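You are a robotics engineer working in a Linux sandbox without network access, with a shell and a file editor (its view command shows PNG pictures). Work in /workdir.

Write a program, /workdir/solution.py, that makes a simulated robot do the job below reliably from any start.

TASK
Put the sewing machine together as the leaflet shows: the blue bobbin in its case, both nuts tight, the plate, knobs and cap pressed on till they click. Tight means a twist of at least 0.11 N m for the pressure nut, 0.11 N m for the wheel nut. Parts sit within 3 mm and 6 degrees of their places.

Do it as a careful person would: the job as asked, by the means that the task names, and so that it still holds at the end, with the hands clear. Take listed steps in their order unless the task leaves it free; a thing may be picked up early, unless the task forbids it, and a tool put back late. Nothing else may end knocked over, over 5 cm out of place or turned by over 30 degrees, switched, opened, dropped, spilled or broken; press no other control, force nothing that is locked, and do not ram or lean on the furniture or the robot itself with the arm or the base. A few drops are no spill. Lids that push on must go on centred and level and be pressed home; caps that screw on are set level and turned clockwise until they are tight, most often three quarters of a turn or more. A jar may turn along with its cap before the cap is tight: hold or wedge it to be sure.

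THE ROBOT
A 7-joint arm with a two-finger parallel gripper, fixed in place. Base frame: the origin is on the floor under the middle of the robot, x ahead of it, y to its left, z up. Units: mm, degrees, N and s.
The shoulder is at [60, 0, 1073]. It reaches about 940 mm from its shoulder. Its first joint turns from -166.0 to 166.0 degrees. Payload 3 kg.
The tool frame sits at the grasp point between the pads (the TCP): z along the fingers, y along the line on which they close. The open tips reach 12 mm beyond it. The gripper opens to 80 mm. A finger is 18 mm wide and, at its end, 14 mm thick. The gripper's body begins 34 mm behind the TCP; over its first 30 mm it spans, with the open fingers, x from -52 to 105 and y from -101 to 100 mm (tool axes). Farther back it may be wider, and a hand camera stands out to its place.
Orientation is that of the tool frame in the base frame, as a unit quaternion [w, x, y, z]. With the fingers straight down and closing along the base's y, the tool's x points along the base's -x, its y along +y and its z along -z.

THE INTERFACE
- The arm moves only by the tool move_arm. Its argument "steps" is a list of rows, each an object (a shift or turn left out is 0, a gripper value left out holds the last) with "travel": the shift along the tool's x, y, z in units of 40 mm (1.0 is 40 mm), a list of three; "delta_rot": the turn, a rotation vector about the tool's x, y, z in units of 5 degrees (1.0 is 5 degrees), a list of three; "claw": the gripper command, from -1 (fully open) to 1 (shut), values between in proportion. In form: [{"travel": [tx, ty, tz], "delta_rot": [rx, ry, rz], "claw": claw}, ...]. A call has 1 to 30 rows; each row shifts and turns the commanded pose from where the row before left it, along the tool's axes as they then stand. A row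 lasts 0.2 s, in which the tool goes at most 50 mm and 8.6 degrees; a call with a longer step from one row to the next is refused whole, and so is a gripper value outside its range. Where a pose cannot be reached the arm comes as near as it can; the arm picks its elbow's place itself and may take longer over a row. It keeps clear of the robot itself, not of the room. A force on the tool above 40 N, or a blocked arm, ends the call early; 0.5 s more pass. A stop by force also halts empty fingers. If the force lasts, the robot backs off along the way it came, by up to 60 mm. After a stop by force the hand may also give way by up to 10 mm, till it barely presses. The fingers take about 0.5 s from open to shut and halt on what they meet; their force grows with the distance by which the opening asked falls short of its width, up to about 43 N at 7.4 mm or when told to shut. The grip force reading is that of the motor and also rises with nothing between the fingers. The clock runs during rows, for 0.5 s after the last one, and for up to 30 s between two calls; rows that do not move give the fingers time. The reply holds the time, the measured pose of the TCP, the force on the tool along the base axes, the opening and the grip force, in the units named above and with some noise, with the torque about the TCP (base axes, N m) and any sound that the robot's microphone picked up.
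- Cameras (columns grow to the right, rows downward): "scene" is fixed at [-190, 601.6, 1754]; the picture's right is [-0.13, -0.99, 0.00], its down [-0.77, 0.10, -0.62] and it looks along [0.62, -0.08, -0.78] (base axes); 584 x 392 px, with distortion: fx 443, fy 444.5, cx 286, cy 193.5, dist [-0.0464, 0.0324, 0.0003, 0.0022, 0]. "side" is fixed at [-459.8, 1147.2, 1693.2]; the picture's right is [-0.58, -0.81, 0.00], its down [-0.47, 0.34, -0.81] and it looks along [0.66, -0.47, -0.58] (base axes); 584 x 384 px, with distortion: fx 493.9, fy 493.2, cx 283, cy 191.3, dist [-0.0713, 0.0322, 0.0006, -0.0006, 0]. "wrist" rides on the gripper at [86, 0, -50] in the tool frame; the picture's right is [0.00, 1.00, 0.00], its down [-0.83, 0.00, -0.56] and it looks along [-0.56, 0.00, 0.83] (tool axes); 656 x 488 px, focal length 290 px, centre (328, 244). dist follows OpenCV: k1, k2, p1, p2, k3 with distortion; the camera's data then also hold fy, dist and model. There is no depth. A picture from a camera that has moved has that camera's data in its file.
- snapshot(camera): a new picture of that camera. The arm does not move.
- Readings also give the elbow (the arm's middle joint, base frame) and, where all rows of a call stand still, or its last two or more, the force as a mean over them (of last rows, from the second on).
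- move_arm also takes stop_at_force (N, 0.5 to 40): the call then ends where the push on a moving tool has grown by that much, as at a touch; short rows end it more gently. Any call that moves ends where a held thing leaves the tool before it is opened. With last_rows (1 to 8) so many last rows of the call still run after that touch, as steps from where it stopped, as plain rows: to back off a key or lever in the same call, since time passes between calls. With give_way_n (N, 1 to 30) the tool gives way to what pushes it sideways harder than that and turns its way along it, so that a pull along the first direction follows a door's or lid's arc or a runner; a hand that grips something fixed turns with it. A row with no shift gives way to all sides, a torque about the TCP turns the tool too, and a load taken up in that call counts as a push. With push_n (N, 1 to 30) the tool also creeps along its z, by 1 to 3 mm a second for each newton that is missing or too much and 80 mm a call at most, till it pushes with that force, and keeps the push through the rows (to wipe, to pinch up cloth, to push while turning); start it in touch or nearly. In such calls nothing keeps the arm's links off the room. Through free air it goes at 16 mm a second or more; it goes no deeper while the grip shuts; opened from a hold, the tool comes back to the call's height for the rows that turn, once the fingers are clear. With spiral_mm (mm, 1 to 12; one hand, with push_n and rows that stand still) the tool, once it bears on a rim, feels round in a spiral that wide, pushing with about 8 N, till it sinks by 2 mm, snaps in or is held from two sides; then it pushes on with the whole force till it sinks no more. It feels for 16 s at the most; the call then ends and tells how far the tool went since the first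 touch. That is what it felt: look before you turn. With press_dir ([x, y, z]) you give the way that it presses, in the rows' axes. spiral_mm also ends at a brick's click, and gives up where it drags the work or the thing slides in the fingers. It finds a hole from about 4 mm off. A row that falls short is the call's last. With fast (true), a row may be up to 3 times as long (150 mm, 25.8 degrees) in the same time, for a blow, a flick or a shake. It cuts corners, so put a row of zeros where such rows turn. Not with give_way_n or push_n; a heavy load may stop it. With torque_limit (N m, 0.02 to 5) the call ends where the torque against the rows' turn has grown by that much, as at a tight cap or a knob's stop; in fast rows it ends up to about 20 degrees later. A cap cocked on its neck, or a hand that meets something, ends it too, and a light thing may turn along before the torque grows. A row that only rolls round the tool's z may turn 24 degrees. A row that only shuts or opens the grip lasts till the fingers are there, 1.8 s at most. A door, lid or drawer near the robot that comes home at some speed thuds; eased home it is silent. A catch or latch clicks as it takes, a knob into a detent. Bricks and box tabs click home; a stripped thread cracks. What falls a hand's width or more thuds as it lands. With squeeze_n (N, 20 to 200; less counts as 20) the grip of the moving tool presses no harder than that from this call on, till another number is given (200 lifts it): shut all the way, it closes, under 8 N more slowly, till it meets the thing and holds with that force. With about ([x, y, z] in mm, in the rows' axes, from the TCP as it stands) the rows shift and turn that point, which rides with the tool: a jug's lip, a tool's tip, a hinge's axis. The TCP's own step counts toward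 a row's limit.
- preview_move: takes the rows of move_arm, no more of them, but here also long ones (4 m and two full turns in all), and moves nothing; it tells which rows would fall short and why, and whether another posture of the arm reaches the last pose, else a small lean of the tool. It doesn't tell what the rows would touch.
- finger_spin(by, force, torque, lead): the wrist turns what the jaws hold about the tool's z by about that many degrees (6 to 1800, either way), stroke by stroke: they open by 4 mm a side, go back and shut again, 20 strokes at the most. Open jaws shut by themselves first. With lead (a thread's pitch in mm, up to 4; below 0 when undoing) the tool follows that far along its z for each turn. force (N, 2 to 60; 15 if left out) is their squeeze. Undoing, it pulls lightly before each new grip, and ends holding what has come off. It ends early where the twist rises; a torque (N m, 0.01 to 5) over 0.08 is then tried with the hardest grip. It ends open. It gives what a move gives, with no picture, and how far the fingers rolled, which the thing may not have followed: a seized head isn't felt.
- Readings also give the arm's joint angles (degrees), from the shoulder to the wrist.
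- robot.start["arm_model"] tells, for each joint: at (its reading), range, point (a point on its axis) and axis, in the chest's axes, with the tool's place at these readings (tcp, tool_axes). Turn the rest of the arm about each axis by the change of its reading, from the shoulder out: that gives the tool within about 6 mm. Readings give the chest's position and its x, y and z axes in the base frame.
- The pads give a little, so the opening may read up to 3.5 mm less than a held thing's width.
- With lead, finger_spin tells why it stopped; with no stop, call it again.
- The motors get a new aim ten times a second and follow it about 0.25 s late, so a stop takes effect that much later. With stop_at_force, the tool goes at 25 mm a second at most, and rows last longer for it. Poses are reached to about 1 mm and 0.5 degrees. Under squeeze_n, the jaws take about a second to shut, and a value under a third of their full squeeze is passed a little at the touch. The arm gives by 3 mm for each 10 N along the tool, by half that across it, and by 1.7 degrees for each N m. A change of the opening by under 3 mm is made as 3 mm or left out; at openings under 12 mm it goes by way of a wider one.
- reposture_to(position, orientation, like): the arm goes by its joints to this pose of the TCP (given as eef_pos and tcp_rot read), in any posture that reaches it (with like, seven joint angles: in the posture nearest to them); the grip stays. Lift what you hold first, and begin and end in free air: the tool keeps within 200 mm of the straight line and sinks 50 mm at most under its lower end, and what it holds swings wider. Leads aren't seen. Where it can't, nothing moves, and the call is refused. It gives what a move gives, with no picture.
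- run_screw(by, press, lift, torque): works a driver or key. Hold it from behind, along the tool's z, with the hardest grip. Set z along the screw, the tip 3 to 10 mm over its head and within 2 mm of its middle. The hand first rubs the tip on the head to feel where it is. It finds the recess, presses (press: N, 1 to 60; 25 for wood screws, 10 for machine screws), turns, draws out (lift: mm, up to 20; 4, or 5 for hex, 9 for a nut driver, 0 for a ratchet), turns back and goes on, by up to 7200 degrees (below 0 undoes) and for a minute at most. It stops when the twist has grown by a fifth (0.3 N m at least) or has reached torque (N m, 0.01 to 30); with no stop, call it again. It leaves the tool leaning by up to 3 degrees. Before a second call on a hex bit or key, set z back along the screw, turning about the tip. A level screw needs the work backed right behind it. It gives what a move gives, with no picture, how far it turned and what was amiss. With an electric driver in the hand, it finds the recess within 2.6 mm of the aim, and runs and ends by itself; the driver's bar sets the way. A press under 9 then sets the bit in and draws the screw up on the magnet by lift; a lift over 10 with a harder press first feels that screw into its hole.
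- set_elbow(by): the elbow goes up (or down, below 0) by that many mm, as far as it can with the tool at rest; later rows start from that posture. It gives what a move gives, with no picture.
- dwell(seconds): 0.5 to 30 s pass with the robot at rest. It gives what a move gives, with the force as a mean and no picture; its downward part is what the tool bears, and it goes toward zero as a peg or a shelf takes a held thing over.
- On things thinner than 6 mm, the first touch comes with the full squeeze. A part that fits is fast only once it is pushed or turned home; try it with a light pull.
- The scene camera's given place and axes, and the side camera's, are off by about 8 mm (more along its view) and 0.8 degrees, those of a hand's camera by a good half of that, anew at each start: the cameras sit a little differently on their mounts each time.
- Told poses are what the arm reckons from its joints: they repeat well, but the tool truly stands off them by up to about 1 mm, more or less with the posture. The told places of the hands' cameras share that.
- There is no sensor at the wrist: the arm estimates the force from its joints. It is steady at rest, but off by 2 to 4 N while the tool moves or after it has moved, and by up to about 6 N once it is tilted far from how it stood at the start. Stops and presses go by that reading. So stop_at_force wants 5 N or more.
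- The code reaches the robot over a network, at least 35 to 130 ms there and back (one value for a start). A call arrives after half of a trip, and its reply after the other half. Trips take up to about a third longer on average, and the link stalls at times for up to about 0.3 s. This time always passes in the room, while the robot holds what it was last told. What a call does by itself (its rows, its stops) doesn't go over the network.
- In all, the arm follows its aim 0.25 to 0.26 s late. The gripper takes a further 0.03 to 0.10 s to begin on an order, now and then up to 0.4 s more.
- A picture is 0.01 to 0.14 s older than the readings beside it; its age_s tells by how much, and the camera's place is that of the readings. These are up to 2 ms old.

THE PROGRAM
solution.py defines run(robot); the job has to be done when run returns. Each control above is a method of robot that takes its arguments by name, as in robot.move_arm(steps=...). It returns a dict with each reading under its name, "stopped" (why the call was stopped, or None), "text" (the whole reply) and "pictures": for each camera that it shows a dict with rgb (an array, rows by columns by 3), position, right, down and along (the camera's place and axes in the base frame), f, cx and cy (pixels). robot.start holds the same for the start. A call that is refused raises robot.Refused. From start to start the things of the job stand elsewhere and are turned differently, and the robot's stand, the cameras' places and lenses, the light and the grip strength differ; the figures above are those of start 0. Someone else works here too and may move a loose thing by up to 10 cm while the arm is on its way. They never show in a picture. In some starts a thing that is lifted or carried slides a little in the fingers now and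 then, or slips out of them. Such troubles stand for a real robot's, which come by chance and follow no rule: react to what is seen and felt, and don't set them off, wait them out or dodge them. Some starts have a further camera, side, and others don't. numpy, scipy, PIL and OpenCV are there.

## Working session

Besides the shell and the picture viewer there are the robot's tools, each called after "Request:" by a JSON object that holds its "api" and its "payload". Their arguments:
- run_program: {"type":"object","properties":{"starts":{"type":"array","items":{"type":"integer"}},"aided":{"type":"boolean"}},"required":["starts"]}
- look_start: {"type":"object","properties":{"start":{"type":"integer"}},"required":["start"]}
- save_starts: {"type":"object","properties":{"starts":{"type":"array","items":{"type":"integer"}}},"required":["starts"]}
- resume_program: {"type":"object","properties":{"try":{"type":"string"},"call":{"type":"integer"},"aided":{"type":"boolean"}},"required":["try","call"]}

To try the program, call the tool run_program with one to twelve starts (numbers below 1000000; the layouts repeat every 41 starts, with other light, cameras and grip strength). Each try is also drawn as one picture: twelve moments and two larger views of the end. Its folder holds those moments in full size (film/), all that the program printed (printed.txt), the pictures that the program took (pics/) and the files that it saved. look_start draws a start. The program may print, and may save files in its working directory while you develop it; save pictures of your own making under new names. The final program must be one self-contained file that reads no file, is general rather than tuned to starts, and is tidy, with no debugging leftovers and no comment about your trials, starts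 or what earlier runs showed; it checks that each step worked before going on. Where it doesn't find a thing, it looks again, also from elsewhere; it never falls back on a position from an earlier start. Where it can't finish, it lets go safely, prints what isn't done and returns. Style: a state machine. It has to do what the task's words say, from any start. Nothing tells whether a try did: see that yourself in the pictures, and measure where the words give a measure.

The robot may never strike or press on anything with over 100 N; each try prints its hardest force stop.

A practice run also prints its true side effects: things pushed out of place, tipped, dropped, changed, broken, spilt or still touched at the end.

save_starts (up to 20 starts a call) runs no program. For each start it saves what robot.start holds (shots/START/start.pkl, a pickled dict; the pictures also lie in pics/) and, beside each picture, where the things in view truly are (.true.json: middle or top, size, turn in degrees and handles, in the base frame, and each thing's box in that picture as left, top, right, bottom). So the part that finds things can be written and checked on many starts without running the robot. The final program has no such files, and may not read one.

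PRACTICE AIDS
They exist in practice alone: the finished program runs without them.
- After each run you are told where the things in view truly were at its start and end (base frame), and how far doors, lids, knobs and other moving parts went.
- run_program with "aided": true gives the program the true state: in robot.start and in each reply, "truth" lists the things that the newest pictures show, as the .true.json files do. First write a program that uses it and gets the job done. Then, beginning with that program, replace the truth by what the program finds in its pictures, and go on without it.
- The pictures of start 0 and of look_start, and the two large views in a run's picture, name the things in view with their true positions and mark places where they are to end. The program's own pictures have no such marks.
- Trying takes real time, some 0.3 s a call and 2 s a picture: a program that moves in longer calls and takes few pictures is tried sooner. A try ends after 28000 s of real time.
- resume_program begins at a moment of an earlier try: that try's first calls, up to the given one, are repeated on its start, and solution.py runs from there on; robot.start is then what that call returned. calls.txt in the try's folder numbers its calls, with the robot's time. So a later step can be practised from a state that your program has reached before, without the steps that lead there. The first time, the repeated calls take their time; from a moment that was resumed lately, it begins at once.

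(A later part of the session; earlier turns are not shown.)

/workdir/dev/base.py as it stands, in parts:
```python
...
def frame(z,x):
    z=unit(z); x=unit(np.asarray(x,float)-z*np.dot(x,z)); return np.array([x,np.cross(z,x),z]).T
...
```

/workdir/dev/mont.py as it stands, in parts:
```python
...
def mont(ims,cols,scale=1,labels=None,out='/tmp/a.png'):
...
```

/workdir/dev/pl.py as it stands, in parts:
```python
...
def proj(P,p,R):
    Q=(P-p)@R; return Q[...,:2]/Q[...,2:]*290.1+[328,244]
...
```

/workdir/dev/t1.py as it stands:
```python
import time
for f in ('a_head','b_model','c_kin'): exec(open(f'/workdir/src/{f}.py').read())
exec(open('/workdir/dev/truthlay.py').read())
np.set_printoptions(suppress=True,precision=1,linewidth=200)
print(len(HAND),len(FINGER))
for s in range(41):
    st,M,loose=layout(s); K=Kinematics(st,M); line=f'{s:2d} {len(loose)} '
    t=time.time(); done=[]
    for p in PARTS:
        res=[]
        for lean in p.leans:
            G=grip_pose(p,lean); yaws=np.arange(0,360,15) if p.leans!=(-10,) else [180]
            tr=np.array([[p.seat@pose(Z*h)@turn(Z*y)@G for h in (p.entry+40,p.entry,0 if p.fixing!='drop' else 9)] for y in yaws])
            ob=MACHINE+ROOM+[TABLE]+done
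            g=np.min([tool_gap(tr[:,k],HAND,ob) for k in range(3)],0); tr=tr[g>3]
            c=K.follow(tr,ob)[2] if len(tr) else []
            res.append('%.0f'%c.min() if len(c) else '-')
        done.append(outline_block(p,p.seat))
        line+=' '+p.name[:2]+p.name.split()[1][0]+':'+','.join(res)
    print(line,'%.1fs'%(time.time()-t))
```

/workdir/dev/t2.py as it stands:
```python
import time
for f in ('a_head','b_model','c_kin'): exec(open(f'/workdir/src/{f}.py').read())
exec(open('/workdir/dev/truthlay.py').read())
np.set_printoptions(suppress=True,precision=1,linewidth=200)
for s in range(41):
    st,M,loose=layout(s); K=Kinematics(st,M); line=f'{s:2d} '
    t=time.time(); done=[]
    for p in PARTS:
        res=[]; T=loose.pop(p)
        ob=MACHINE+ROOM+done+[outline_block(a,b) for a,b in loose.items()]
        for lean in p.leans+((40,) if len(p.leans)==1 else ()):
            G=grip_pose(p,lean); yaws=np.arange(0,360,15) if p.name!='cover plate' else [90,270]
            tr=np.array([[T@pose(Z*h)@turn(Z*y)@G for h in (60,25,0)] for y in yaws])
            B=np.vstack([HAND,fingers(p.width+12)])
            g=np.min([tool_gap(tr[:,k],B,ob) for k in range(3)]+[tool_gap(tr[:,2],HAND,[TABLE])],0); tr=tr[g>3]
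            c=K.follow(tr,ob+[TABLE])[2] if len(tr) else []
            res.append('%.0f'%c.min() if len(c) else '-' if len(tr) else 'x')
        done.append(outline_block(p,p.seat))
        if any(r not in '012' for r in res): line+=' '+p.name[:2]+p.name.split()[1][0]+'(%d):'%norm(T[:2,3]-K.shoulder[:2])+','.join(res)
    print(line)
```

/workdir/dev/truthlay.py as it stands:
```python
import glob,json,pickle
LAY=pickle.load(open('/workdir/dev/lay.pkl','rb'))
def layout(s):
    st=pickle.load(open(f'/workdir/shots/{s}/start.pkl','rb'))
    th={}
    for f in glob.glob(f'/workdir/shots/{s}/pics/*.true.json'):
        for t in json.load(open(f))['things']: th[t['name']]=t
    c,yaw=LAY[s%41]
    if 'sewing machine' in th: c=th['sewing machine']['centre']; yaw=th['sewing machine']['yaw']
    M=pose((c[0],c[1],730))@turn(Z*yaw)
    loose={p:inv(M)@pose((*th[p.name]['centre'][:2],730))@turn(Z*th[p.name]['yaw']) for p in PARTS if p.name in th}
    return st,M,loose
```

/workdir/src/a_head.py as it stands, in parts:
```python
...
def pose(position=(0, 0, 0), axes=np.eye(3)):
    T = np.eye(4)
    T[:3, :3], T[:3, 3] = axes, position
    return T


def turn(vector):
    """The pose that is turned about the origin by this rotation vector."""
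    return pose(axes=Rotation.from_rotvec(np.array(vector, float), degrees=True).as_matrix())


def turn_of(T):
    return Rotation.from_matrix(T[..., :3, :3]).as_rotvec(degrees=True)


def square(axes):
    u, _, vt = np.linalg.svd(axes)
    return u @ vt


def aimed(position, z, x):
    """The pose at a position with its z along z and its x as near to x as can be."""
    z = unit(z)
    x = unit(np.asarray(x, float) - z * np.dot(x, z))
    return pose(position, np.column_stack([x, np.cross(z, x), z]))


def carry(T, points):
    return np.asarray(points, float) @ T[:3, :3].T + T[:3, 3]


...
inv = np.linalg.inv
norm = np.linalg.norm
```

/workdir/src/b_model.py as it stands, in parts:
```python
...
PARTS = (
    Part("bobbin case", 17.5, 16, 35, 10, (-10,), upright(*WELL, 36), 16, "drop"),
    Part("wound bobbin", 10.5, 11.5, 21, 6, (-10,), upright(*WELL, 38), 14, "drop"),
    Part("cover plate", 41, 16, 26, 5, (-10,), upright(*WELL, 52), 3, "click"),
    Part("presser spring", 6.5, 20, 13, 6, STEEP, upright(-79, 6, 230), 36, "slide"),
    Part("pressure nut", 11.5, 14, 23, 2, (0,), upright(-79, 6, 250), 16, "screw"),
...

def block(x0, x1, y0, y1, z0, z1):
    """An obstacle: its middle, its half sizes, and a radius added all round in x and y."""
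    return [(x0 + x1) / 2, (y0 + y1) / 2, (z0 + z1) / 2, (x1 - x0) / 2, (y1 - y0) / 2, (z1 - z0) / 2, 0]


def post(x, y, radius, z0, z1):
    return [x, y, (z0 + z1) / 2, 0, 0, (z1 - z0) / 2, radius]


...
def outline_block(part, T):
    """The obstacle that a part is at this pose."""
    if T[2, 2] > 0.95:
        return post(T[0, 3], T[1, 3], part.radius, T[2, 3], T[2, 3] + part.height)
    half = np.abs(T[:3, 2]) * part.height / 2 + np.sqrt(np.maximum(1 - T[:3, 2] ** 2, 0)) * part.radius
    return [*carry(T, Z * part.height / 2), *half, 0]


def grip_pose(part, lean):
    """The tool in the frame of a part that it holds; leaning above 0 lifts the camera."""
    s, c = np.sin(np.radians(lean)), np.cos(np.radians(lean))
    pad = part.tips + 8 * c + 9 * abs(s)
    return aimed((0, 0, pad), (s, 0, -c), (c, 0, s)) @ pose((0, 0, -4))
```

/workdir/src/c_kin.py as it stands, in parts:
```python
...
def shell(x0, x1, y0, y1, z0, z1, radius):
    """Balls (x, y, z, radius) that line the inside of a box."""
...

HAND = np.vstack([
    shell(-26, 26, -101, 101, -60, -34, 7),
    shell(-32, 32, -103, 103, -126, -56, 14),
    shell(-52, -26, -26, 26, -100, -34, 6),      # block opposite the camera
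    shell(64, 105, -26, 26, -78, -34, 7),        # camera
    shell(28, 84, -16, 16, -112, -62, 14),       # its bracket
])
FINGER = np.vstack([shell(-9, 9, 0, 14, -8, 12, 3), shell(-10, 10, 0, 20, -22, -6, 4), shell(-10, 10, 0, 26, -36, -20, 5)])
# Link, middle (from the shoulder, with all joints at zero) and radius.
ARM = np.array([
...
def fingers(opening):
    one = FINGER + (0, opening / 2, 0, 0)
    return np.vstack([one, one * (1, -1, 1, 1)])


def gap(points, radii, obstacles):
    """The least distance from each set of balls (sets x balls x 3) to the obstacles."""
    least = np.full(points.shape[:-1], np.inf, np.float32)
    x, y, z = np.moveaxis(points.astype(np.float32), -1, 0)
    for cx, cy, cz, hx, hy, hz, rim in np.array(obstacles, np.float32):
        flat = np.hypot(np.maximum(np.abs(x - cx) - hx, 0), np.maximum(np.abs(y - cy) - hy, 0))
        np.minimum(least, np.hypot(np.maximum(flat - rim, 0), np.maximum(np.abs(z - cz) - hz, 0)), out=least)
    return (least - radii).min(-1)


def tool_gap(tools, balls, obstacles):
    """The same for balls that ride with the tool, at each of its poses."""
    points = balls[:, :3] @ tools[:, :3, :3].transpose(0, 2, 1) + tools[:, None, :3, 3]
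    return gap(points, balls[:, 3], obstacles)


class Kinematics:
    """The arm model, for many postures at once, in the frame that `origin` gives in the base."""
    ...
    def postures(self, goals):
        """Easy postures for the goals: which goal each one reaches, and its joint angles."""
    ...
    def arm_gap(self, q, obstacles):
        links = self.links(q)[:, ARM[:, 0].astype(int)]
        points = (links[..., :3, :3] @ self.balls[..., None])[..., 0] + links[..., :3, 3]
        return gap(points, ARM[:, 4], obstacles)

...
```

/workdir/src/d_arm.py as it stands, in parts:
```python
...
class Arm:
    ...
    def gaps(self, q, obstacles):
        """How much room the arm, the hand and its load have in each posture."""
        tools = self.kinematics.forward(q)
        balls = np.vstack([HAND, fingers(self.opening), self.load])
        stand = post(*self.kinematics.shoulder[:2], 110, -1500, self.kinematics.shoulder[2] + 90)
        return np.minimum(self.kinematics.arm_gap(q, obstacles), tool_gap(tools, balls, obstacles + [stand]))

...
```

Request:
{"api": "run_program", "payload": {"starts": [24], "aided": true}}

```text
start 24: the program ran to its end; ended at 273 s after 172 calls; force stops 0; side effects: none; picture: runs/009_start24/film.png
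truly, at the start (base frame, mm): bobbin case middle [119.0, 477.0, 738.0], turned -115.0 degrees; wound bobbin middle [275.0, 317.0, 736.0], turned 88.0 degrees; presser spring middle [296.0, 188.0, 740.0], turned 79.0 degrees; hand wheel middle [553.0, 122.0, 748.0], turned -140.0 degrees; thread reel middle [409.0, 96.0, 752.0], turned 155.0 degrees; empty bobbin middle [201.0, 654.0, 736.0], turned -79.0 degrees; cover plate middle [121.0, 624.0, 738.0], turned -159.0 degrees; pressure nut middle [320.0, 235.0, 737.0], turned 108.0 degrees; tension knob middle [257.0, 251.0, 740.0], turned -166.0 degrees; stitch knob middle [678.0, 308.0, 741.0], turned 118.0 degrees; wheel nut middle [569.0, -7.0, 738.0], turned 54.0 degrees; reel cap middle [675.0, 189.0, 737.0], turned -156.0 degrees; sewing machine middle [403.0, 410.0, 872.0], turned -45.0 degrees
truly, at the end (base frame, mm): bobbin case middle [119.0, 477.0, 738.0], turned -115.0 degrees; wound bobbin middle [275.0, 317.0, 736.0], turned 88.0 degrees; presser spring middle [296.0, 188.0, 740.0], turned 79.0 degrees; hand wheel middle [553.0, 122.0, 748.0], turned -140.0 degrees; thread reel middle [409.0, 96.0, 752.0], turned 155.0 degrees; empty bobbin middle [201.0, 654.0, 736.0], turned -79.0 degrees; cover plate middle [121.0, 624.0, 738.0], turned -159.0 degrees; pressure nut middle [320.0, 235.0, 737.0], turned 108.0 degrees; tension knob middle [257.0, 251.0, 740.0], turned -166.0 degrees; stitch knob middle [678.0, 308.0, 741.0], turned 118.0 degrees; wheel nut middle [569.0, -7.0, 738.0], turned 54.0 degrees; reel cap middle [675.0, 189.0, 737.0], turned -156.0 degrees; sewing machine middle [403.0, 410.0, 872.0], turned -45.0 degrees
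2]
(-32, 50) tip [-32.3  49.9 -49.1] F [-0.1  1.  -0.7] True 105.6
    back err [0.5 0.4 0.6]
(-28, 50) tip [-28.1  49.9 -45.2] F [ 0.  -0.1 -0.7] True 110.8
    back err [0.3 0.  0.1]
(-24, 50) tip [-23.5  49.9 -43. ] F [ 0.3 -1.3 -0.3] True 115.7
    back err [ 0.3 -0.2  0.1]
(-20, 50) tip [-20.7  50.2 -41.4] F [1.8 1.3 0.7] True 120.5
    back err [-0.7  0.1 -0.6]
(-28, 85) tip [-27.9  84.8 -42.9] F [ 0.8 -0.7 -0.8] True 125.6
    back err [ 0.4 -0.2  0. ]
(-22, 85) tip [-22.3  84.8 -40.1] F [-0.3 -0.6 -0.5] True 130.3
    back err [0.1 0.2 0.4]
(-16, 85) tip [-16.7  85.  -31.3] F [-0.8 -0.8  0. ] True 134.2
    back err [-1.  -0.5  0.4]
(-16, 98) tip [-16.1  98.2 -38.2] F [ 0.4  0.3 -0.4] True 138.7
    back err [ 0.2 -0.1 -0.3]
(-16, 104) tip [-16.  104.2 -31.5] F [ 0.5 -0.2 -1.1] True 142.6
    back err [-0.1 -0.1  0.3]
(100, 0) tip [100.2  -0.3 -53. ] F [-1.7  2.1 -0.5] True 152.2
    back err [ 0.6  0.4 -0.5]
(106, 0) tip [106.3   0.1 -61.7] F [-0.1  1.6  0.1] True 158.8
    back err [ 0.2  0.1 -0.1]
(110, 0) tip [110.4   0.2 -67.9] F [-0.3 -0.1 -0.4] True 165.8
    back err [ 1.  -0.2  0.6]
(90, 0) tip [ 89.8   0.  -51.7] F [-0.3  0.1 -0.2] True 171.7
    back err [ 0.1 -0.1  0.6]
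(80, 0) tip [ 80.4   0.3 -58.3] F [0.1 0.1 0.3] True 177.9
    back err [ 0.1 -0.2 -0.3]
(70, 0) tip [ 69.3   0.3 -72. ] F [-0.4  1.8  0.1] True 185.5
    back err [-0.6  0.1 -0.6]
(60, 0) tip [ 60.1   0.1 -74.9] F [ 0.6  0.3 -0.5] False 192.8
    back err [0.4 0.2 0.1]
(50, 0) tip [ 50.4   0.4 -74.7] F [ 0.7 -0.6 -1.1] False 200.1
    back err [-0.2 -0.   0.1]
(40, 0) tip [ 40.3   0.5 -61.3] F [ 0.1 -0.8  1.6] False 206.5
    back err [ 0.1 -0.2  0.2]
(90, 15) tip [ 90.1  15.8 -53.6] F [-0.8  0.6 -1.1] True 212.7
    back err [0.1 0.4 0.4]
(90, 22) tip [ 90.1  21.8 -75. ] F [-0.1 -0.4 -3.4] False 219.8
    back err [ 0.4 -0.   0.1]
(90, 28) tip [ 89.9  28.1 -74.5] F [ 0.5 -0.2 -1.6] False 227.1
    back err [ 0.2 -0.5 -0.2]
(90, 35) tip [ 89.7  35.4 -74.9] F [ 2.  -0.6 -0.7] False 234.5
    back err [0.3 0.5 0.4]
(90, 45) tip [ 90.2  45.1 -62.1] F [-0.6 -0.1  0.2] False 240.8
    back err [0.2 0.1 0.6]
(90, -22) tip [ 89.9 -22.4 -75. ] F [-0.   1.  -1.7] False 248.5
    back err [0.4 0.1 0.5]
(90, -28) tip [ 90.  -27.7 -75.1] F [-0.2  0.6  0.2] False 255.8
    back err [ 0.1 -0.5  0.5]
(90, -35) tip [ 89.8 -34.6 -75. ] F [-0.1  0.4  0.8] False 263.1
    back err [ 0.3 -0.1  0.4]
(90, -45) tip [ 90.3 -44.6 -62. ] F [0.1 0.9 0. ] False 269.4
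    back err [-0.2  0.3  0.1]
```

```bash
cd /workdir; head -62 runs/009_start24/printed.txt | grep -v "back err"; head -20 runs/009_start24/calls.txt | cut -c1-200
```

```text
time: 3.6
eef_pos: [388.7, 361.3, 1044.2]
tcp_rot: [0.0, -0.383, 0.924, 0.001]
ft_force: [-1.2, 1.5, 0.0]
mean force: [-1.23, 1.51, 0.06]
ft_torque: [-0.32, 0.03, 0.09]
grip_width: 19.7
gripper_force: 0.0
joint angles: [50.1, -8.4, -2.4, 132.4, -0.3, 55.9, 2.9]
elbow: [84.9, 25.0, 1398.1]
joints allow a turn about the tool's z of: [120.0, -210.0]
chest position: [0.0, 0.0, 1073.0]
chest axes: [[1.0, 0.0, 0.0], [0.0, 1.0, 0.0], [0.0, 0.0, 1.0]]
(-45, 0) tip [-44.7   0.2 -45.3] F [-1.   1.4  1.6] True 7.3
time: 7.3
eef_pos: [388.5, 361.4, 968.7]
tcp_rot: [0.0, -0.383, 0.924, 0.001]
ft_force: [0.3, 1.7, 1.6]
ft_torque: [-0.23, -0.09, -0.06]
grip_width: 19.7
gripper_force: 0.1
joint angles: [49.5, -1.9, -1.8, 137.4, 0.0, 44.4, 2.6]
elbow: [108.9, 52.9, 1392.1]
joints allow a turn about the tool's z of: [110.0, -210.0]
chest position: [0.0, 0.0, 1073.0]
chest axes: [[1.0, 0.0, 0.0], [0.0, 1.0, 0.0], [0.0, 0.0, 1.0]]
stopped in row 10: the force on the tool changed by as much as was asked; the commanded pose now lies on the row's line, as far along as the tool got
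(-50, 0) tip [-49.8   0.2 -44.9] F [ 0.2 -0.1 -1.3] True 12.2
(-54, 0) tip [-53.9  -0.  -45.3] F [ 1.8  0.3 -1. ] True 17.2
(-58, 0) tip [-58.4   0.2 -74.2] F [ 1.6  0.1 -1.8] False 24.1
(-40, 0) tip [-40.1   0.1 -45. ] F [-0.1 -0.1 -1.2] True 29.4
(-45, 12) tip [-44.6  12.4 -45.1] F [-0.7 -1.  -0.6] True 34.4
(-45, 20) tip [-44.9  20.1 -75. ] F [-0.1 -0.4  0. ] False 41.3
(-45, 26) tip [-45.   25.6 -74.7] F [ 0.9 -1.1 -0.4] False 48.6
(-45, 32) tip [-44.5  32.  -74.7] F [ 1.8 -1.1 -0.2] False 55.9
(-45, 40) tip [-45.   40.3 -74.6] F [-0.1  0.6 -2.4] False 63.2
(-45, -20) tip [-45.2 -20.  -75. ] F [ 0.6 -1.5 -0.1] False 70.9
(-45, -26) tip [-44.7 -25.5 -75.1] F [ 1.1 -1.   0.4] False 78.3
(-45, -32) tip [-45.2 -31.7 -74.9] F [ 0.5  1.6 -0.7] False 85.6
(-45, -40) tip [-45.5 -39.7 -75. ] F [ 0.1 -0.3 -1.4] False 93.0
(-36, 50) tip [-35.9  50.  -54. ] F [-0.8 -0.5 -0.6] True 100.1
(-32, 50) tip [-32.3  49.9 -49.1] F [-0.1  1.  -0.7] True 105.6
(-28, 50) tip [-28.1  49.9 -45.2] F [ 0.  -0.1 -0.7] True 110.8
(-24, 50) tip [-23.5  49.9 -43. ] F [ 0.3 -1.3 -0.3] True 115.7
1 2.4 s reposture_to
2 3.6 s move_arm
3 4.7 s move_arm
4 7.3 s move_arm
5 8.1 s move_arm
6 8.9 s reposture_to
7 9.7 s move_arm
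8 12.2 s move_arm
9 13.0 s move_arm
10 13.8 s reposture_to
11 14.6 s move_arm
12 17.2 s move_arm
13 17.9 s move_arm
14 18.7 s reposture_to
15 19.5 s move_arm
16 24.1 s move_arm
17 25.2 s move_arm
18 26.0 s reposture_to
19 26.8 s move_arm
20 29.4 s move_arm
```

```bash
cd /workdir && cat > dev/t3.py <<'EOF'
import pickle,sys,json,glob
for f in ('a_head',): exec(open(f'/workdir/src/{f}.py').read())
sys.path.insert(0,'dev'); from mont import mont; from geo import Cam
L=pickle.load(open('runs/006_start24/log.pkl','rb'))
M=pose((403,410,730))@turn(Z*-45)
F=M@pose((-315,264,0))@turn(Z*10)
ims=[];lab=[]
pics=[l['pic'] for l in L]+list(pickle.load(open('shots/24/start.pkl','rb'))['pictures'].values())
for k,pic in enumerate(pics):
    c=Cam(pic); P=carry(F,[[0,-60,60]]); 
    if (P[0]-c.p)@c.R[:,2]<100: continue
    uv=c.proj(P)
    if not(30<uv[0]<620 and 30<uv[1]<450): continue
    im=pic['rgb'].copy()
    for pts,col in (([[-210,-96,0],[210,-96,0],[210,96,0],[-210,96,0]],(255,0,0)),([[-210,-68,0],[210,-68,0],[210,67,265],[-210,67,265]],(0,0,255))):
        pts=np.array(pts,float); pts=np.vstack([np.linspace(pts[i],pts[(i+1)%4],30) for i in range(4)]); W=carry(F,pts); W=W[(W-c.p)@c.R[:,2]>30]
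        for u in c.proj(W):
            if np.abs(u).max()<1e4: cv2.circle(im,(int(u[0]),int(u[1])),1,col,-1)
    ims.append(im);lab.append(k)
print(lab); mont(ims[:2]+ims[-4:],3,1,lab[:2]+lab[-4:])
import collections
for s in range(41):
    th={}
    for f in glob.glob(f'shots/{s}/pics/*.true.json'):
        for t in json.load(open(f))['things']: th[t['name']]=t
    if 'leaflet' in th and 'sewing machine' in th:
        m=th['sewing machine']; M=pose((*m['centre'][:2],730))@turn(Z*m['yaw']); print(s,carry(inv(M),th['leaflet']['centre']).round(),th['leaflet']['yaw']-m['yaw'],th['leaflet']['size'],end='; ')
EOF
python dev/t3.py
```

```text
[0, 1, 2, 3, 4, 5, 6, 7, 8, 10, 12, 13, 15, 16, 18, 19, 21, 22, 24, 25, 29, 30, 31, 32]
```

View /tmp/a.png

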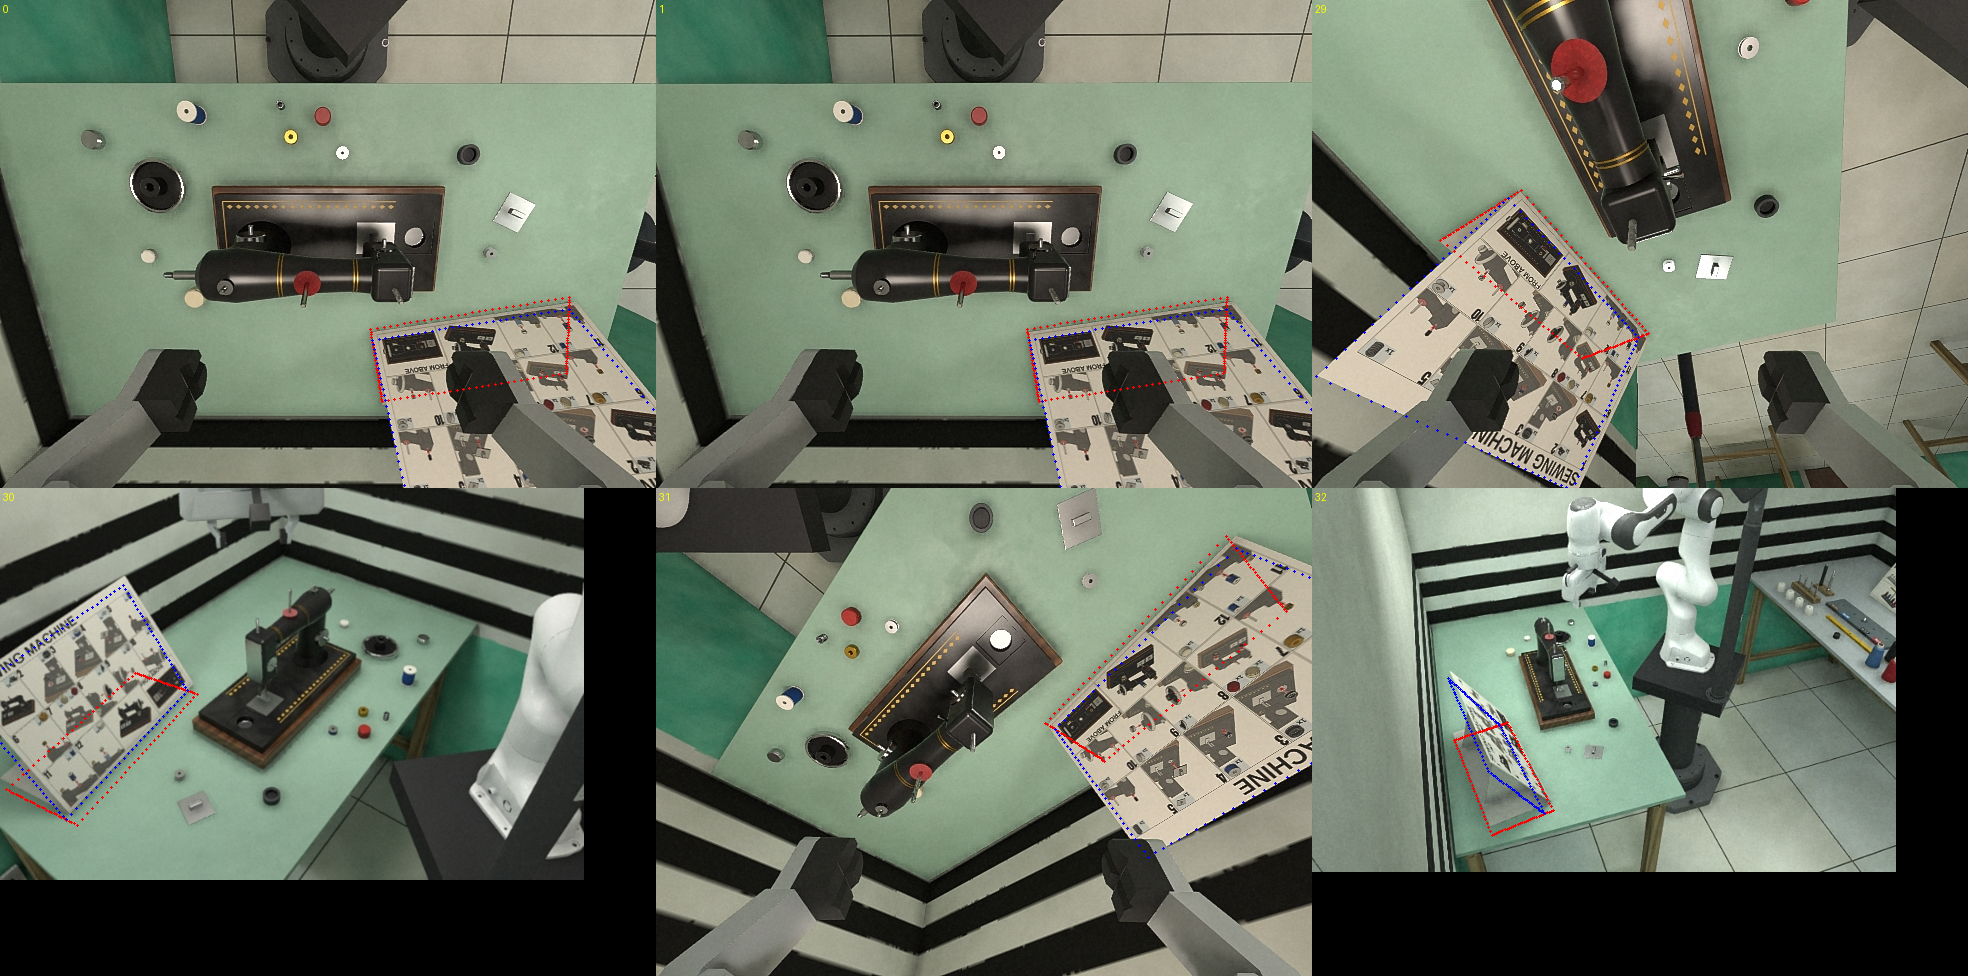

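```bash
cd /workdir && python - <<'EOF'
import re
s=open('src/b_model.py').read()
a=s.index('def block('); b=s.index('def grip_pose')
s=s[:a]+'''class Solid:
    """An obstacle: a box with these half sizes about its frame, widened by `rim` all round its z."""

    def __init__(self, frame, half, rim=0.0):
        self.middle = frame[:3, 3].astype(np.float32)
        self.axes = frame[:3, :3].astype(np.float32)
        self.half = np.array(half, np.float32)
        self.rim = np.float32(rim)
        self.reach = np.abs(self.axes) @ (self.half + (rim, rim, 0))

    def distance(self, points):
        out = np.maximum(np.abs((points - self.middle) @ self.axes) - self.half, 0)
        return np.hypot(np.maximum(np.hypot(out[..., 0], out[..., 1]) - self.rim, 0), out[..., 2])


def block(x0, x1, y0, y1, z0, z1):
    low, high = np.array([x0, y0, z0]), np.array([x1, y1, z1])
    return Solid(pose((low + high) / 2), (high - low) / 2)


def rod(start, end, radius):
    along = np.subtract(end, start)
    return Solid(aimed(np.add(start, end) / 2, along, (0.6, 0.7, 0.4)), (0, 0, norm(along) / 2), radius)


def solids_of(part, T):
    """The obstacles that a part is at this pose."""
    if part.name == "cover plate":
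        return [Solid(T @ pose(Z * 1.5), (30, 28, 1.5)), Solid(T @ pose(Z * 8), (4.5, 13, 8))]
    if part.name == "hand wheel":
        return [rod(T[:3, 3], carry(T, Z * 14), 52), rod(T[:3, 3], carry(T, Z * 36), 16)]
    return [rod(T[:3, 3], carry(T, Z * part.height), part.radius)]


TABLE = block(-600, 660, -275, 460, -60, 0)
MACHINE = [
    block(-205, 205, -100, 100, 0, 27),         # base
    block(-192, 192, -88, 88, 0, 55),           # bed
    block(-105, -54, -27, 27, 120, 230),        # head
    block(-100, -62, -26, 16, 55, 120),         # needle and presser foot
    block(-63, -51, -42, -26, 205, 225),        # take-up lever
    rod((-54, 0, 200), (50, 0, 200), 30),       # arm
    rod((50, 0, 200), (162, 0, 200), 37),
    rod((117, 0, 55), (117, 0, 200), 38),       # column
    rod((117, 0, 55), (117, 0, 80), 50),
    rod((162, 0, 200), (208, 0, 200), 6),       # shaft
    rod((-77, -27, 165), (-77, -42, 165), 4),   # knob spindles
    rod((114, -35, 125), (114, -50, 125), 4),
    rod((-79, 6, 230), (-79, 6, 266), 3),       # presser post, reel pin, winder
    rod((24, 0, 228), (24, 0, 284), 3),
    rod((117, 0, 235), (117, 0, 253), 3),
]
LEAFLET = pose((-315, 264, 0)) @ turn(Z * 10)
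ROOM = [
    Solid(LEAFLET @ pose((0, -96, 0)) @ turn(X * -30) @ pose((0, 60, 155)), (215, 60, 165)),
    block(640, 900, -900, 900, -700, 2000),     # walls
    block(-900, 900, 445, 900, -700, 2000),
]


'''+s[b:]
open('src/b_model.py','w').write(s)
s=open('src/c_kin.py').read()
a=s.index('HAND = '); b=s.index('FINGER = ')
s=s[:a]+'''HAND = np.vstack([
    shell(-19, 19, -101, 101, -51, -37, 7),
    shell(-29, 29, -102, 102, -60, -43, 8),
    shell(-35, 35, -104, 104, -126, -51, 14),
    shell(-53, -26, -17, 17, -100, -44, 6),      # block opposite the camera
    shell(78, 108, -19, 19, -88, -51, 7),        # camera
    shell(28, 88, -16, 16, -112, -72, 14),       # its bracket
])
'''+s[b:]
a=s.index('def gap('); b=s.index('def tool_gap')
s=s[:a]+'''def gap(points, radii, obstacles):
    """The least distance from each set of balls (sets x balls x 3) to the obstacles, up to 60 mm."""
    points = points.astype(np.float32)
    low, high = points.min(1) - radii.max() - 60, points.max(1) + radii.max() + 60
    least = np.full(len(points), 60.0)
    for solid in obstacles:
        near = ((low < solid.middle + solid.reach) & (high > solid.middle - solid.reach)).all(1)
        if near.any():
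            least[near] = np.minimum(least[near], (solid.distance(points[near]) - radii).min(1))
    return least


'''+s[b:]
open('src/c_kin.py','w').write(s)
s=open('src/d_arm.py').read()
s=s.replace("stand = post(*self.kinematics.shoulder[:2], 110, -1500, self.kinematics.shoulder[2] + 90)","stand = rod(self.kinematics.shoulder - Z * 1000, self.kinematics.shoulder + Z * 90, 110)")
open('src/d_arm.py','w').write(s)
for f in ('dev/t1.py','dev/t2.py'):
    s=open(f).read().replace('done.append(outline_block(p,p.seat))','done+=solids_of(p,p.seat)').replace('[outline_block(a,b) for a,b in loose.items()]','[o for a,b in loose.items() for o in solids_of(a,b)]').replace('(40,) if','(0,15,30,45) if').replace("if any(r not in '012' for r in res)","if all(r not in '0123' for r in res[:len(p.leans)]) or (p.name[:2] in('ha','wh') and res[3] not in '0123')")
    open(f,'w').write(s)
EOF
cat > dev/t3.py <<'EOF'
for f in ('a_head','b_model','c_kin'): exec(open(f'/workdir/src/{f}.py').read())
exec(open('/workdir/dev/truthlay.py').read())
o=[]
for s in range(41):
    st,M,loose=layout(s); th={}
    for f in glob.glob(f'shots/{s}/pics/*.true.json'):
        for t in json.load(open(f))['things']: th[t['name']]=t
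    if 'leaflet' in th: o.append((s,*carry(inv(M),th['leaflet']['centre']).round().tolist(),round(th['leaflet']['yaw']-turn_of(M)[2])))
print(o)
EOF
python dev/t3.py; OMP_NUM_THREADS=1 python dev/t2.py
```

```text
[]
 0  cop(827):-,-,-,1,0
 1 
 2 
 3  wob(855):-,-,-,-,-
 4  whn(815):-,-,-,-,-
 5  boc(852):-,-,-,0,0
 6 
 7 
 8 
 9  haw(881):-,-,-,-,-
10 
11 
12 
13 
14 
15 
16 
17  wob(844):-,-,-,-,-
18 
19 
20 
21 
22 
23  wob(839):-,-,1,0,0
24 
25  cop(516):x,x,x,x,x
26 
27  cop(791):x,x,x,x,- prn(562):x,x,0,0,1
28 
29 
30 
31 
32 
33 
34 
35 
36 
37  prn(726):4,4,1,0,0
38 
39  cop(604):x,x,x,x,x
40  rec(692):-,-,-,-
```

```bash
cd /workdir && cat > dev/t4.py <<'EOF'
for f in ('a_head','b_model','c_kin'): exec(open(f'/workdir/src/{f}.py').read())
exec(open('/workdir/dev/truthlay.py').read())
np.set_printoptions(suppress=True,precision=0,linewidth=200)
for s,n in ((3,1),(4,8),(9,7),(17,1),(40,11),(27,4)):
    st,M,loose=layout(s); K=Kinematics(st,M); done=[]
    for p in PARTS[:n]: loose.pop(p); done+=solids_of(p,p.seat)
    p=PARTS[n]; T=loose.pop(p); ob=MACHINE+ROOM+done+[o for a,b in loose.items() for o in solids_of(a,b)]
    print(s,p.name,T[:3,3],K.shoulder)
    for lean in (-20,-10,0,15,30,40,50):
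        G=grip_pose(p,lean); yaws=np.arange(0,360,7.5)
        tr=np.array([pose(T[:3,3])@turn(Z*y)@G for y in yaws])
        B=np.vstack([HAND,fingers(p.width+12)])
        g=np.minimum(tool_gap(tr,B,ob),tool_gap(tr,HAND,[TABLE]))
        i,q=K.postures(tr)
        if len(i)==0: print('  ',lean,'no ik; hand gap',g.max().round()); continue
        ag=K.arm_gap(q,ob+[TABLE]); k=np.minimum(ag-8,g[i]).argmax()
        print('  ',lean,'n',len(i),'best yaw',yaws[i[k]],'hand',g[i[k]].round(),'arm',ag[k].round(),q[k])
EOF
OMP_NUM_THREADS=1 python dev/t4.py
```

```text
3 wound bobbin [-257.   43.    0.] [ 198. -683.  343.]
   -20 n 6 best yaw 292.5 hand -4.0 arm 43.0 [80. 87. -7. 28.  4. 45. 11.]
   -10 no ik; hand gap 29.0
   0 no ik; hand gap 16.0
   15 no ik; hand gap 32.0
   30 n 24 best yaw 82.5 hand -8.0 arm 52.0 [  87.   84.  -19.   38.   -7.   39. -125.]
   40 n 42 best yaw 75.0 hand -12.0 arm 40.0 [  87.   83.  -15.   40.  -30.   38. -101.]
   50 n 57 best yaw 75.0 hand -14.0 arm 16.0 [ 82.  81.  -2.  43. -64.  40. -82.]
4 wheel nut [178. 150.   0.] [ -53. -633.  343.]
   -20 n 79 best yaw 187.5 hand -7.0 arm -42.0 [ 39.  81. -17.  39.  -3.  55.  76.]
   -10 n 37 best yaw 202.5 hand -5.0 arm -42.0 [32. 82. -6. 34. -3. 58. 55.]
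   0 no ik; hand gap 14.0
   15 n 55 best yaw 7.5 hand -7.0 arm -40.0 [  35.   86.  -12.   28.   -2.   62. -107.]
   30 n 65 best yaw 7.5 hand -10.0 arm -44.0 [ 33.  78.   1.  44. -38.  54. -88.]
   40 n 74 best yaw 7.5 hand -14.0 arm -39.0 [ 57.  86. -48.  49.  10.  47. -97.]
   50 n 87 best yaw 142.5 hand -14.0 arm -19.0 [ 27.  84. -18.  38.  77.  67.  69.]
9 hand wheel [338. 128.   0.] [  56. -707.  343.]
   -20 no ik; hand gap 42.0
   -10 no ik; hand gap 60.0
   0 no ik; hand gap 60.0
   15 no ik; hand gap 59.0
   30 no ik; hand gap 44.0
   40 n 20 best yaw 75.0 hand 31.0 arm 19.0 [ -25.   84.   13.   44.  -18.   13. -178.]
   50 n 34 best yaw 90.0 hand 20.0 arm 25.0 [ -39.   93.   44.   44.  -33.    8. -205.]
17 wound bobbin [-242.   91.    0.] [  97. -683.  343.]
   -20 n 34 best yaw 262.5 hand -4.0 arm 46.0 [ 76.  82. -15.  38.   3.  44.  37.]
   -10 no ik; hand gap 18.0
   0 no ik; hand gap 14.0
   15 no ik; hand gap 19.0
   30 n 37 best yaw 67.5 hand -8.0 arm 52.0 [  81.   81.  -20.   43.   -9.   40. -116.]
   40 n 47 best yaw 60.0 hand -11.0 arm 44.0 [ 80.  82. -15.  41. -32.  43. -94.]
   50 n 68 best yaw 60.0 hand -9.0 arm 29.0 [ 82.  81. -18.  45. -44.  42. -82.]
40 reel cap [257. -23.   0.] [  47. -682.  343.]
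   -20 n 203 best yaw 330.0 hand 21.0 arm 32.0 [ -6.  60.  34.  91. -16.  35. -79.]
   -10 n 232 best yaw 0.0 hand 28.0 arm 24.0 [ 160.  -84. -113.   81.  -69.   67.  -82.]
   0 n 216 best yaw 0.0 hand 14.0 arm -7.0 [ 15.  54.  15.  89. -18.  40. -97.]
   15 n 222 best yaw 127.5 hand -3.0 arm 34.0 [ -27.   84.   66.   91.  -77.   53. -205.]
   30 n 174 best yaw 157.5 hand 30.0 arm 38.0 [-1. 59. 27. 88. 10. 41. 75.]
   40 n 163 best yaw 142.5 hand 19.0 arm 44.0 [12. 53. 11. 92. 52. 40. 58.]
   50 n 147 best yaw 127.5 hand 7.0 arm 45.0 [-21.  69.  49. 102.  23.  13.  74.]
27 pressure nut [-157. -119.    0.] [ 122. -608.  343.]
   -20 n 248 best yaw 270.0 hand 9.0 arm 34.0 [ -69.  -57.  132.  104. -114.  -28. -198.]
   -10 n 239 best yaw 270.0 hand 9.0 arm 45.0 [ 60.  37.  11. 123. -46.  15.  67.]
   0 n 214 best yaw 262.5 hand 3.0 arm 35.0 [ 61.  38.  12. 121. -19.  23.  51.]
   15 n 238 best yaw 90.0 hand 9.0 arm 50.0 [ 61.  37.   9. 123. -63.  13. -97.]
   30 n 248 best yaw 90.0 hand 8.0 arm 60.0 [  67.   37.    4.  120. -108.   15.  -50.]
   40 n 217 best yaw 90.0 hand 8.0 arm 60.0 [  83.   37.   -8.  121. -126.   20.  -25.]
   50 n 204 best yaw 90.0 hand 7.0 arm 45.0 [  86.   37.   -7.  124. -133.   32.  -15.]
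```

```bash
cd /workdir && python - <<'EOF'
import pickle,numpy as np
for f in ('a_head',): exec(open(f'/workdir/src/{f}.py').read())
L=pickle.load(open('dev/lay.pkl','rb')); np.set_printoptions(suppress=True,precision=2)
o=[]
for s in range(44):
    st=pickle.load(open(f'shots/{s}/start.pkl','rb')); w=st['pictures']['wrist']; q=st['tcp_rot']
    T=pose(st['eef_pos'],Rotation.from_quat([*q[1:],q[0]]).as_matrix()); C=inv(T)@pose(w['position'],np.array([w['right'],w['down'],w['along']]).T)
    c,yaw=L[s%41]; M=pose((c[0],c[1],730))@turn(Z*yaw)
    o.append([*C[:3,3],*turn_of(C),w['f'],w['cx'],w['cy'],*w['rgb'].shape[:2],'dist' in w,*c[:2],*carry(inv(M),st['eef_pos']),*st['eef_pos'],st['chest position'][2]])
o=np.array(o,float); print(o.min(0)); print(o.max(0))
EOF
```

```text
[  85.     -1.    -51.1   -26.96  -26.91   86.89  290.1   328.    244.
  488.    656.      0.    332.34  -89.76 -357.77 -448.22  403.1    -3.3
 -309.7  1133.1  1072.8 ]
[  87.      0.95  -50.4   -26.66  -26.66   87.22  290.1   328.    244.
  488.    656.      0.    767.    622.23  416.19  -74.92  511.5   548.9
  538.2  1241.5  1073.3 ]
```

```bash
cd /workdir && python - <<'EOF'
import pickle,numpy as np
for f in ('a_head',): exec(open(f'/workdir/src/{f}.py').read())
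np.set_printoptions(suppress=True,precision=3,linewidth=200)
Cs=[]
for s in range(44):
    st=pickle.load(open(f'shots/{s}/start.pkl','rb')); w=st['pictures']['wrist']
    T=pose(st['eef_pos'],square(np.array(st['arm_model']['tool_axes']).T)); C=inv(T)@pose(w['position'],np.array([w['right'],w['down'],w['along']]).T); Cs.append(C)
Cs=np.array(Cs); Cm=pose(Cs[:,:3,3].mean(0),square(Cs[:,:3,:3].mean(0))); print(Cm); print(turn_of(inv(Cm)@Cs).std(0), Cs[:,:3,3].std(0))
print(np.corrcoef(np.c_[turn_of(Cs@inv(Cm)),Cs[:,:3,3]].T))
L=[l for l in pickle.load(open('runs/006_start24/log.pkl','rb')) if l['cam']=='wrist']
print(L[3]['pic']['right'],L[3]['pic']['position'])
A=[];b=[];c=[]
for l in L:
    w=l['pic']; T=pose(l['p'],l['R']); C=pose(w['position'],np.array([w['right'],w['down'],w['along']]).T); N=T@Cm
    A.append(np.c_[np.eye(3),l['R']]); b.append(turn_of(C@inv(N))); c.append(C[:3,3]-N[:3,3])
A=np.vstack(A)
for v in (b,c):
    v=np.concatenate(v); x=np.linalg.lstsq(A,v,rcond=None)[0]; print(x,(A@x-v).std(),v.std())
EOF
```

```text
[[  0.     -0.827  -0.562  86.135]
 [  1.     -0.      0.      0.022]
 [ -0.     -0.562   0.827 -50.748]
 [  0.      0.      0.      1.   ]]
[0.05  0.05  0.057] [0.523 0.619 0.165]
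[[ 1.    -0.041 -0.1   -0.012  0.094  0.004]
 [-0.041  1.     0.121  0.143  0.013 -0.042]
 [-0.1    0.121  1.     0.069  0.339 -0.046]
 [-0.012  0.143  0.069  1.     0.195  0.068]
 [ 0.094  0.013  0.339  0.195  1.     0.174]
 [ 0.004 -0.042 -0.046  0.068  0.174  1.   ]]
[ 0.257  0.966 -0.003] [ 171.2  470.9 1197.7]
[ 0.103  0.075 -0.104  0.     0.02  -0.072] 0.04199489371682579 0.07218991704684767
[ 0.176 -0.862  0.228  0.105 -0.044  0.248] 0.17524276784034182 0.4972837499824633
```

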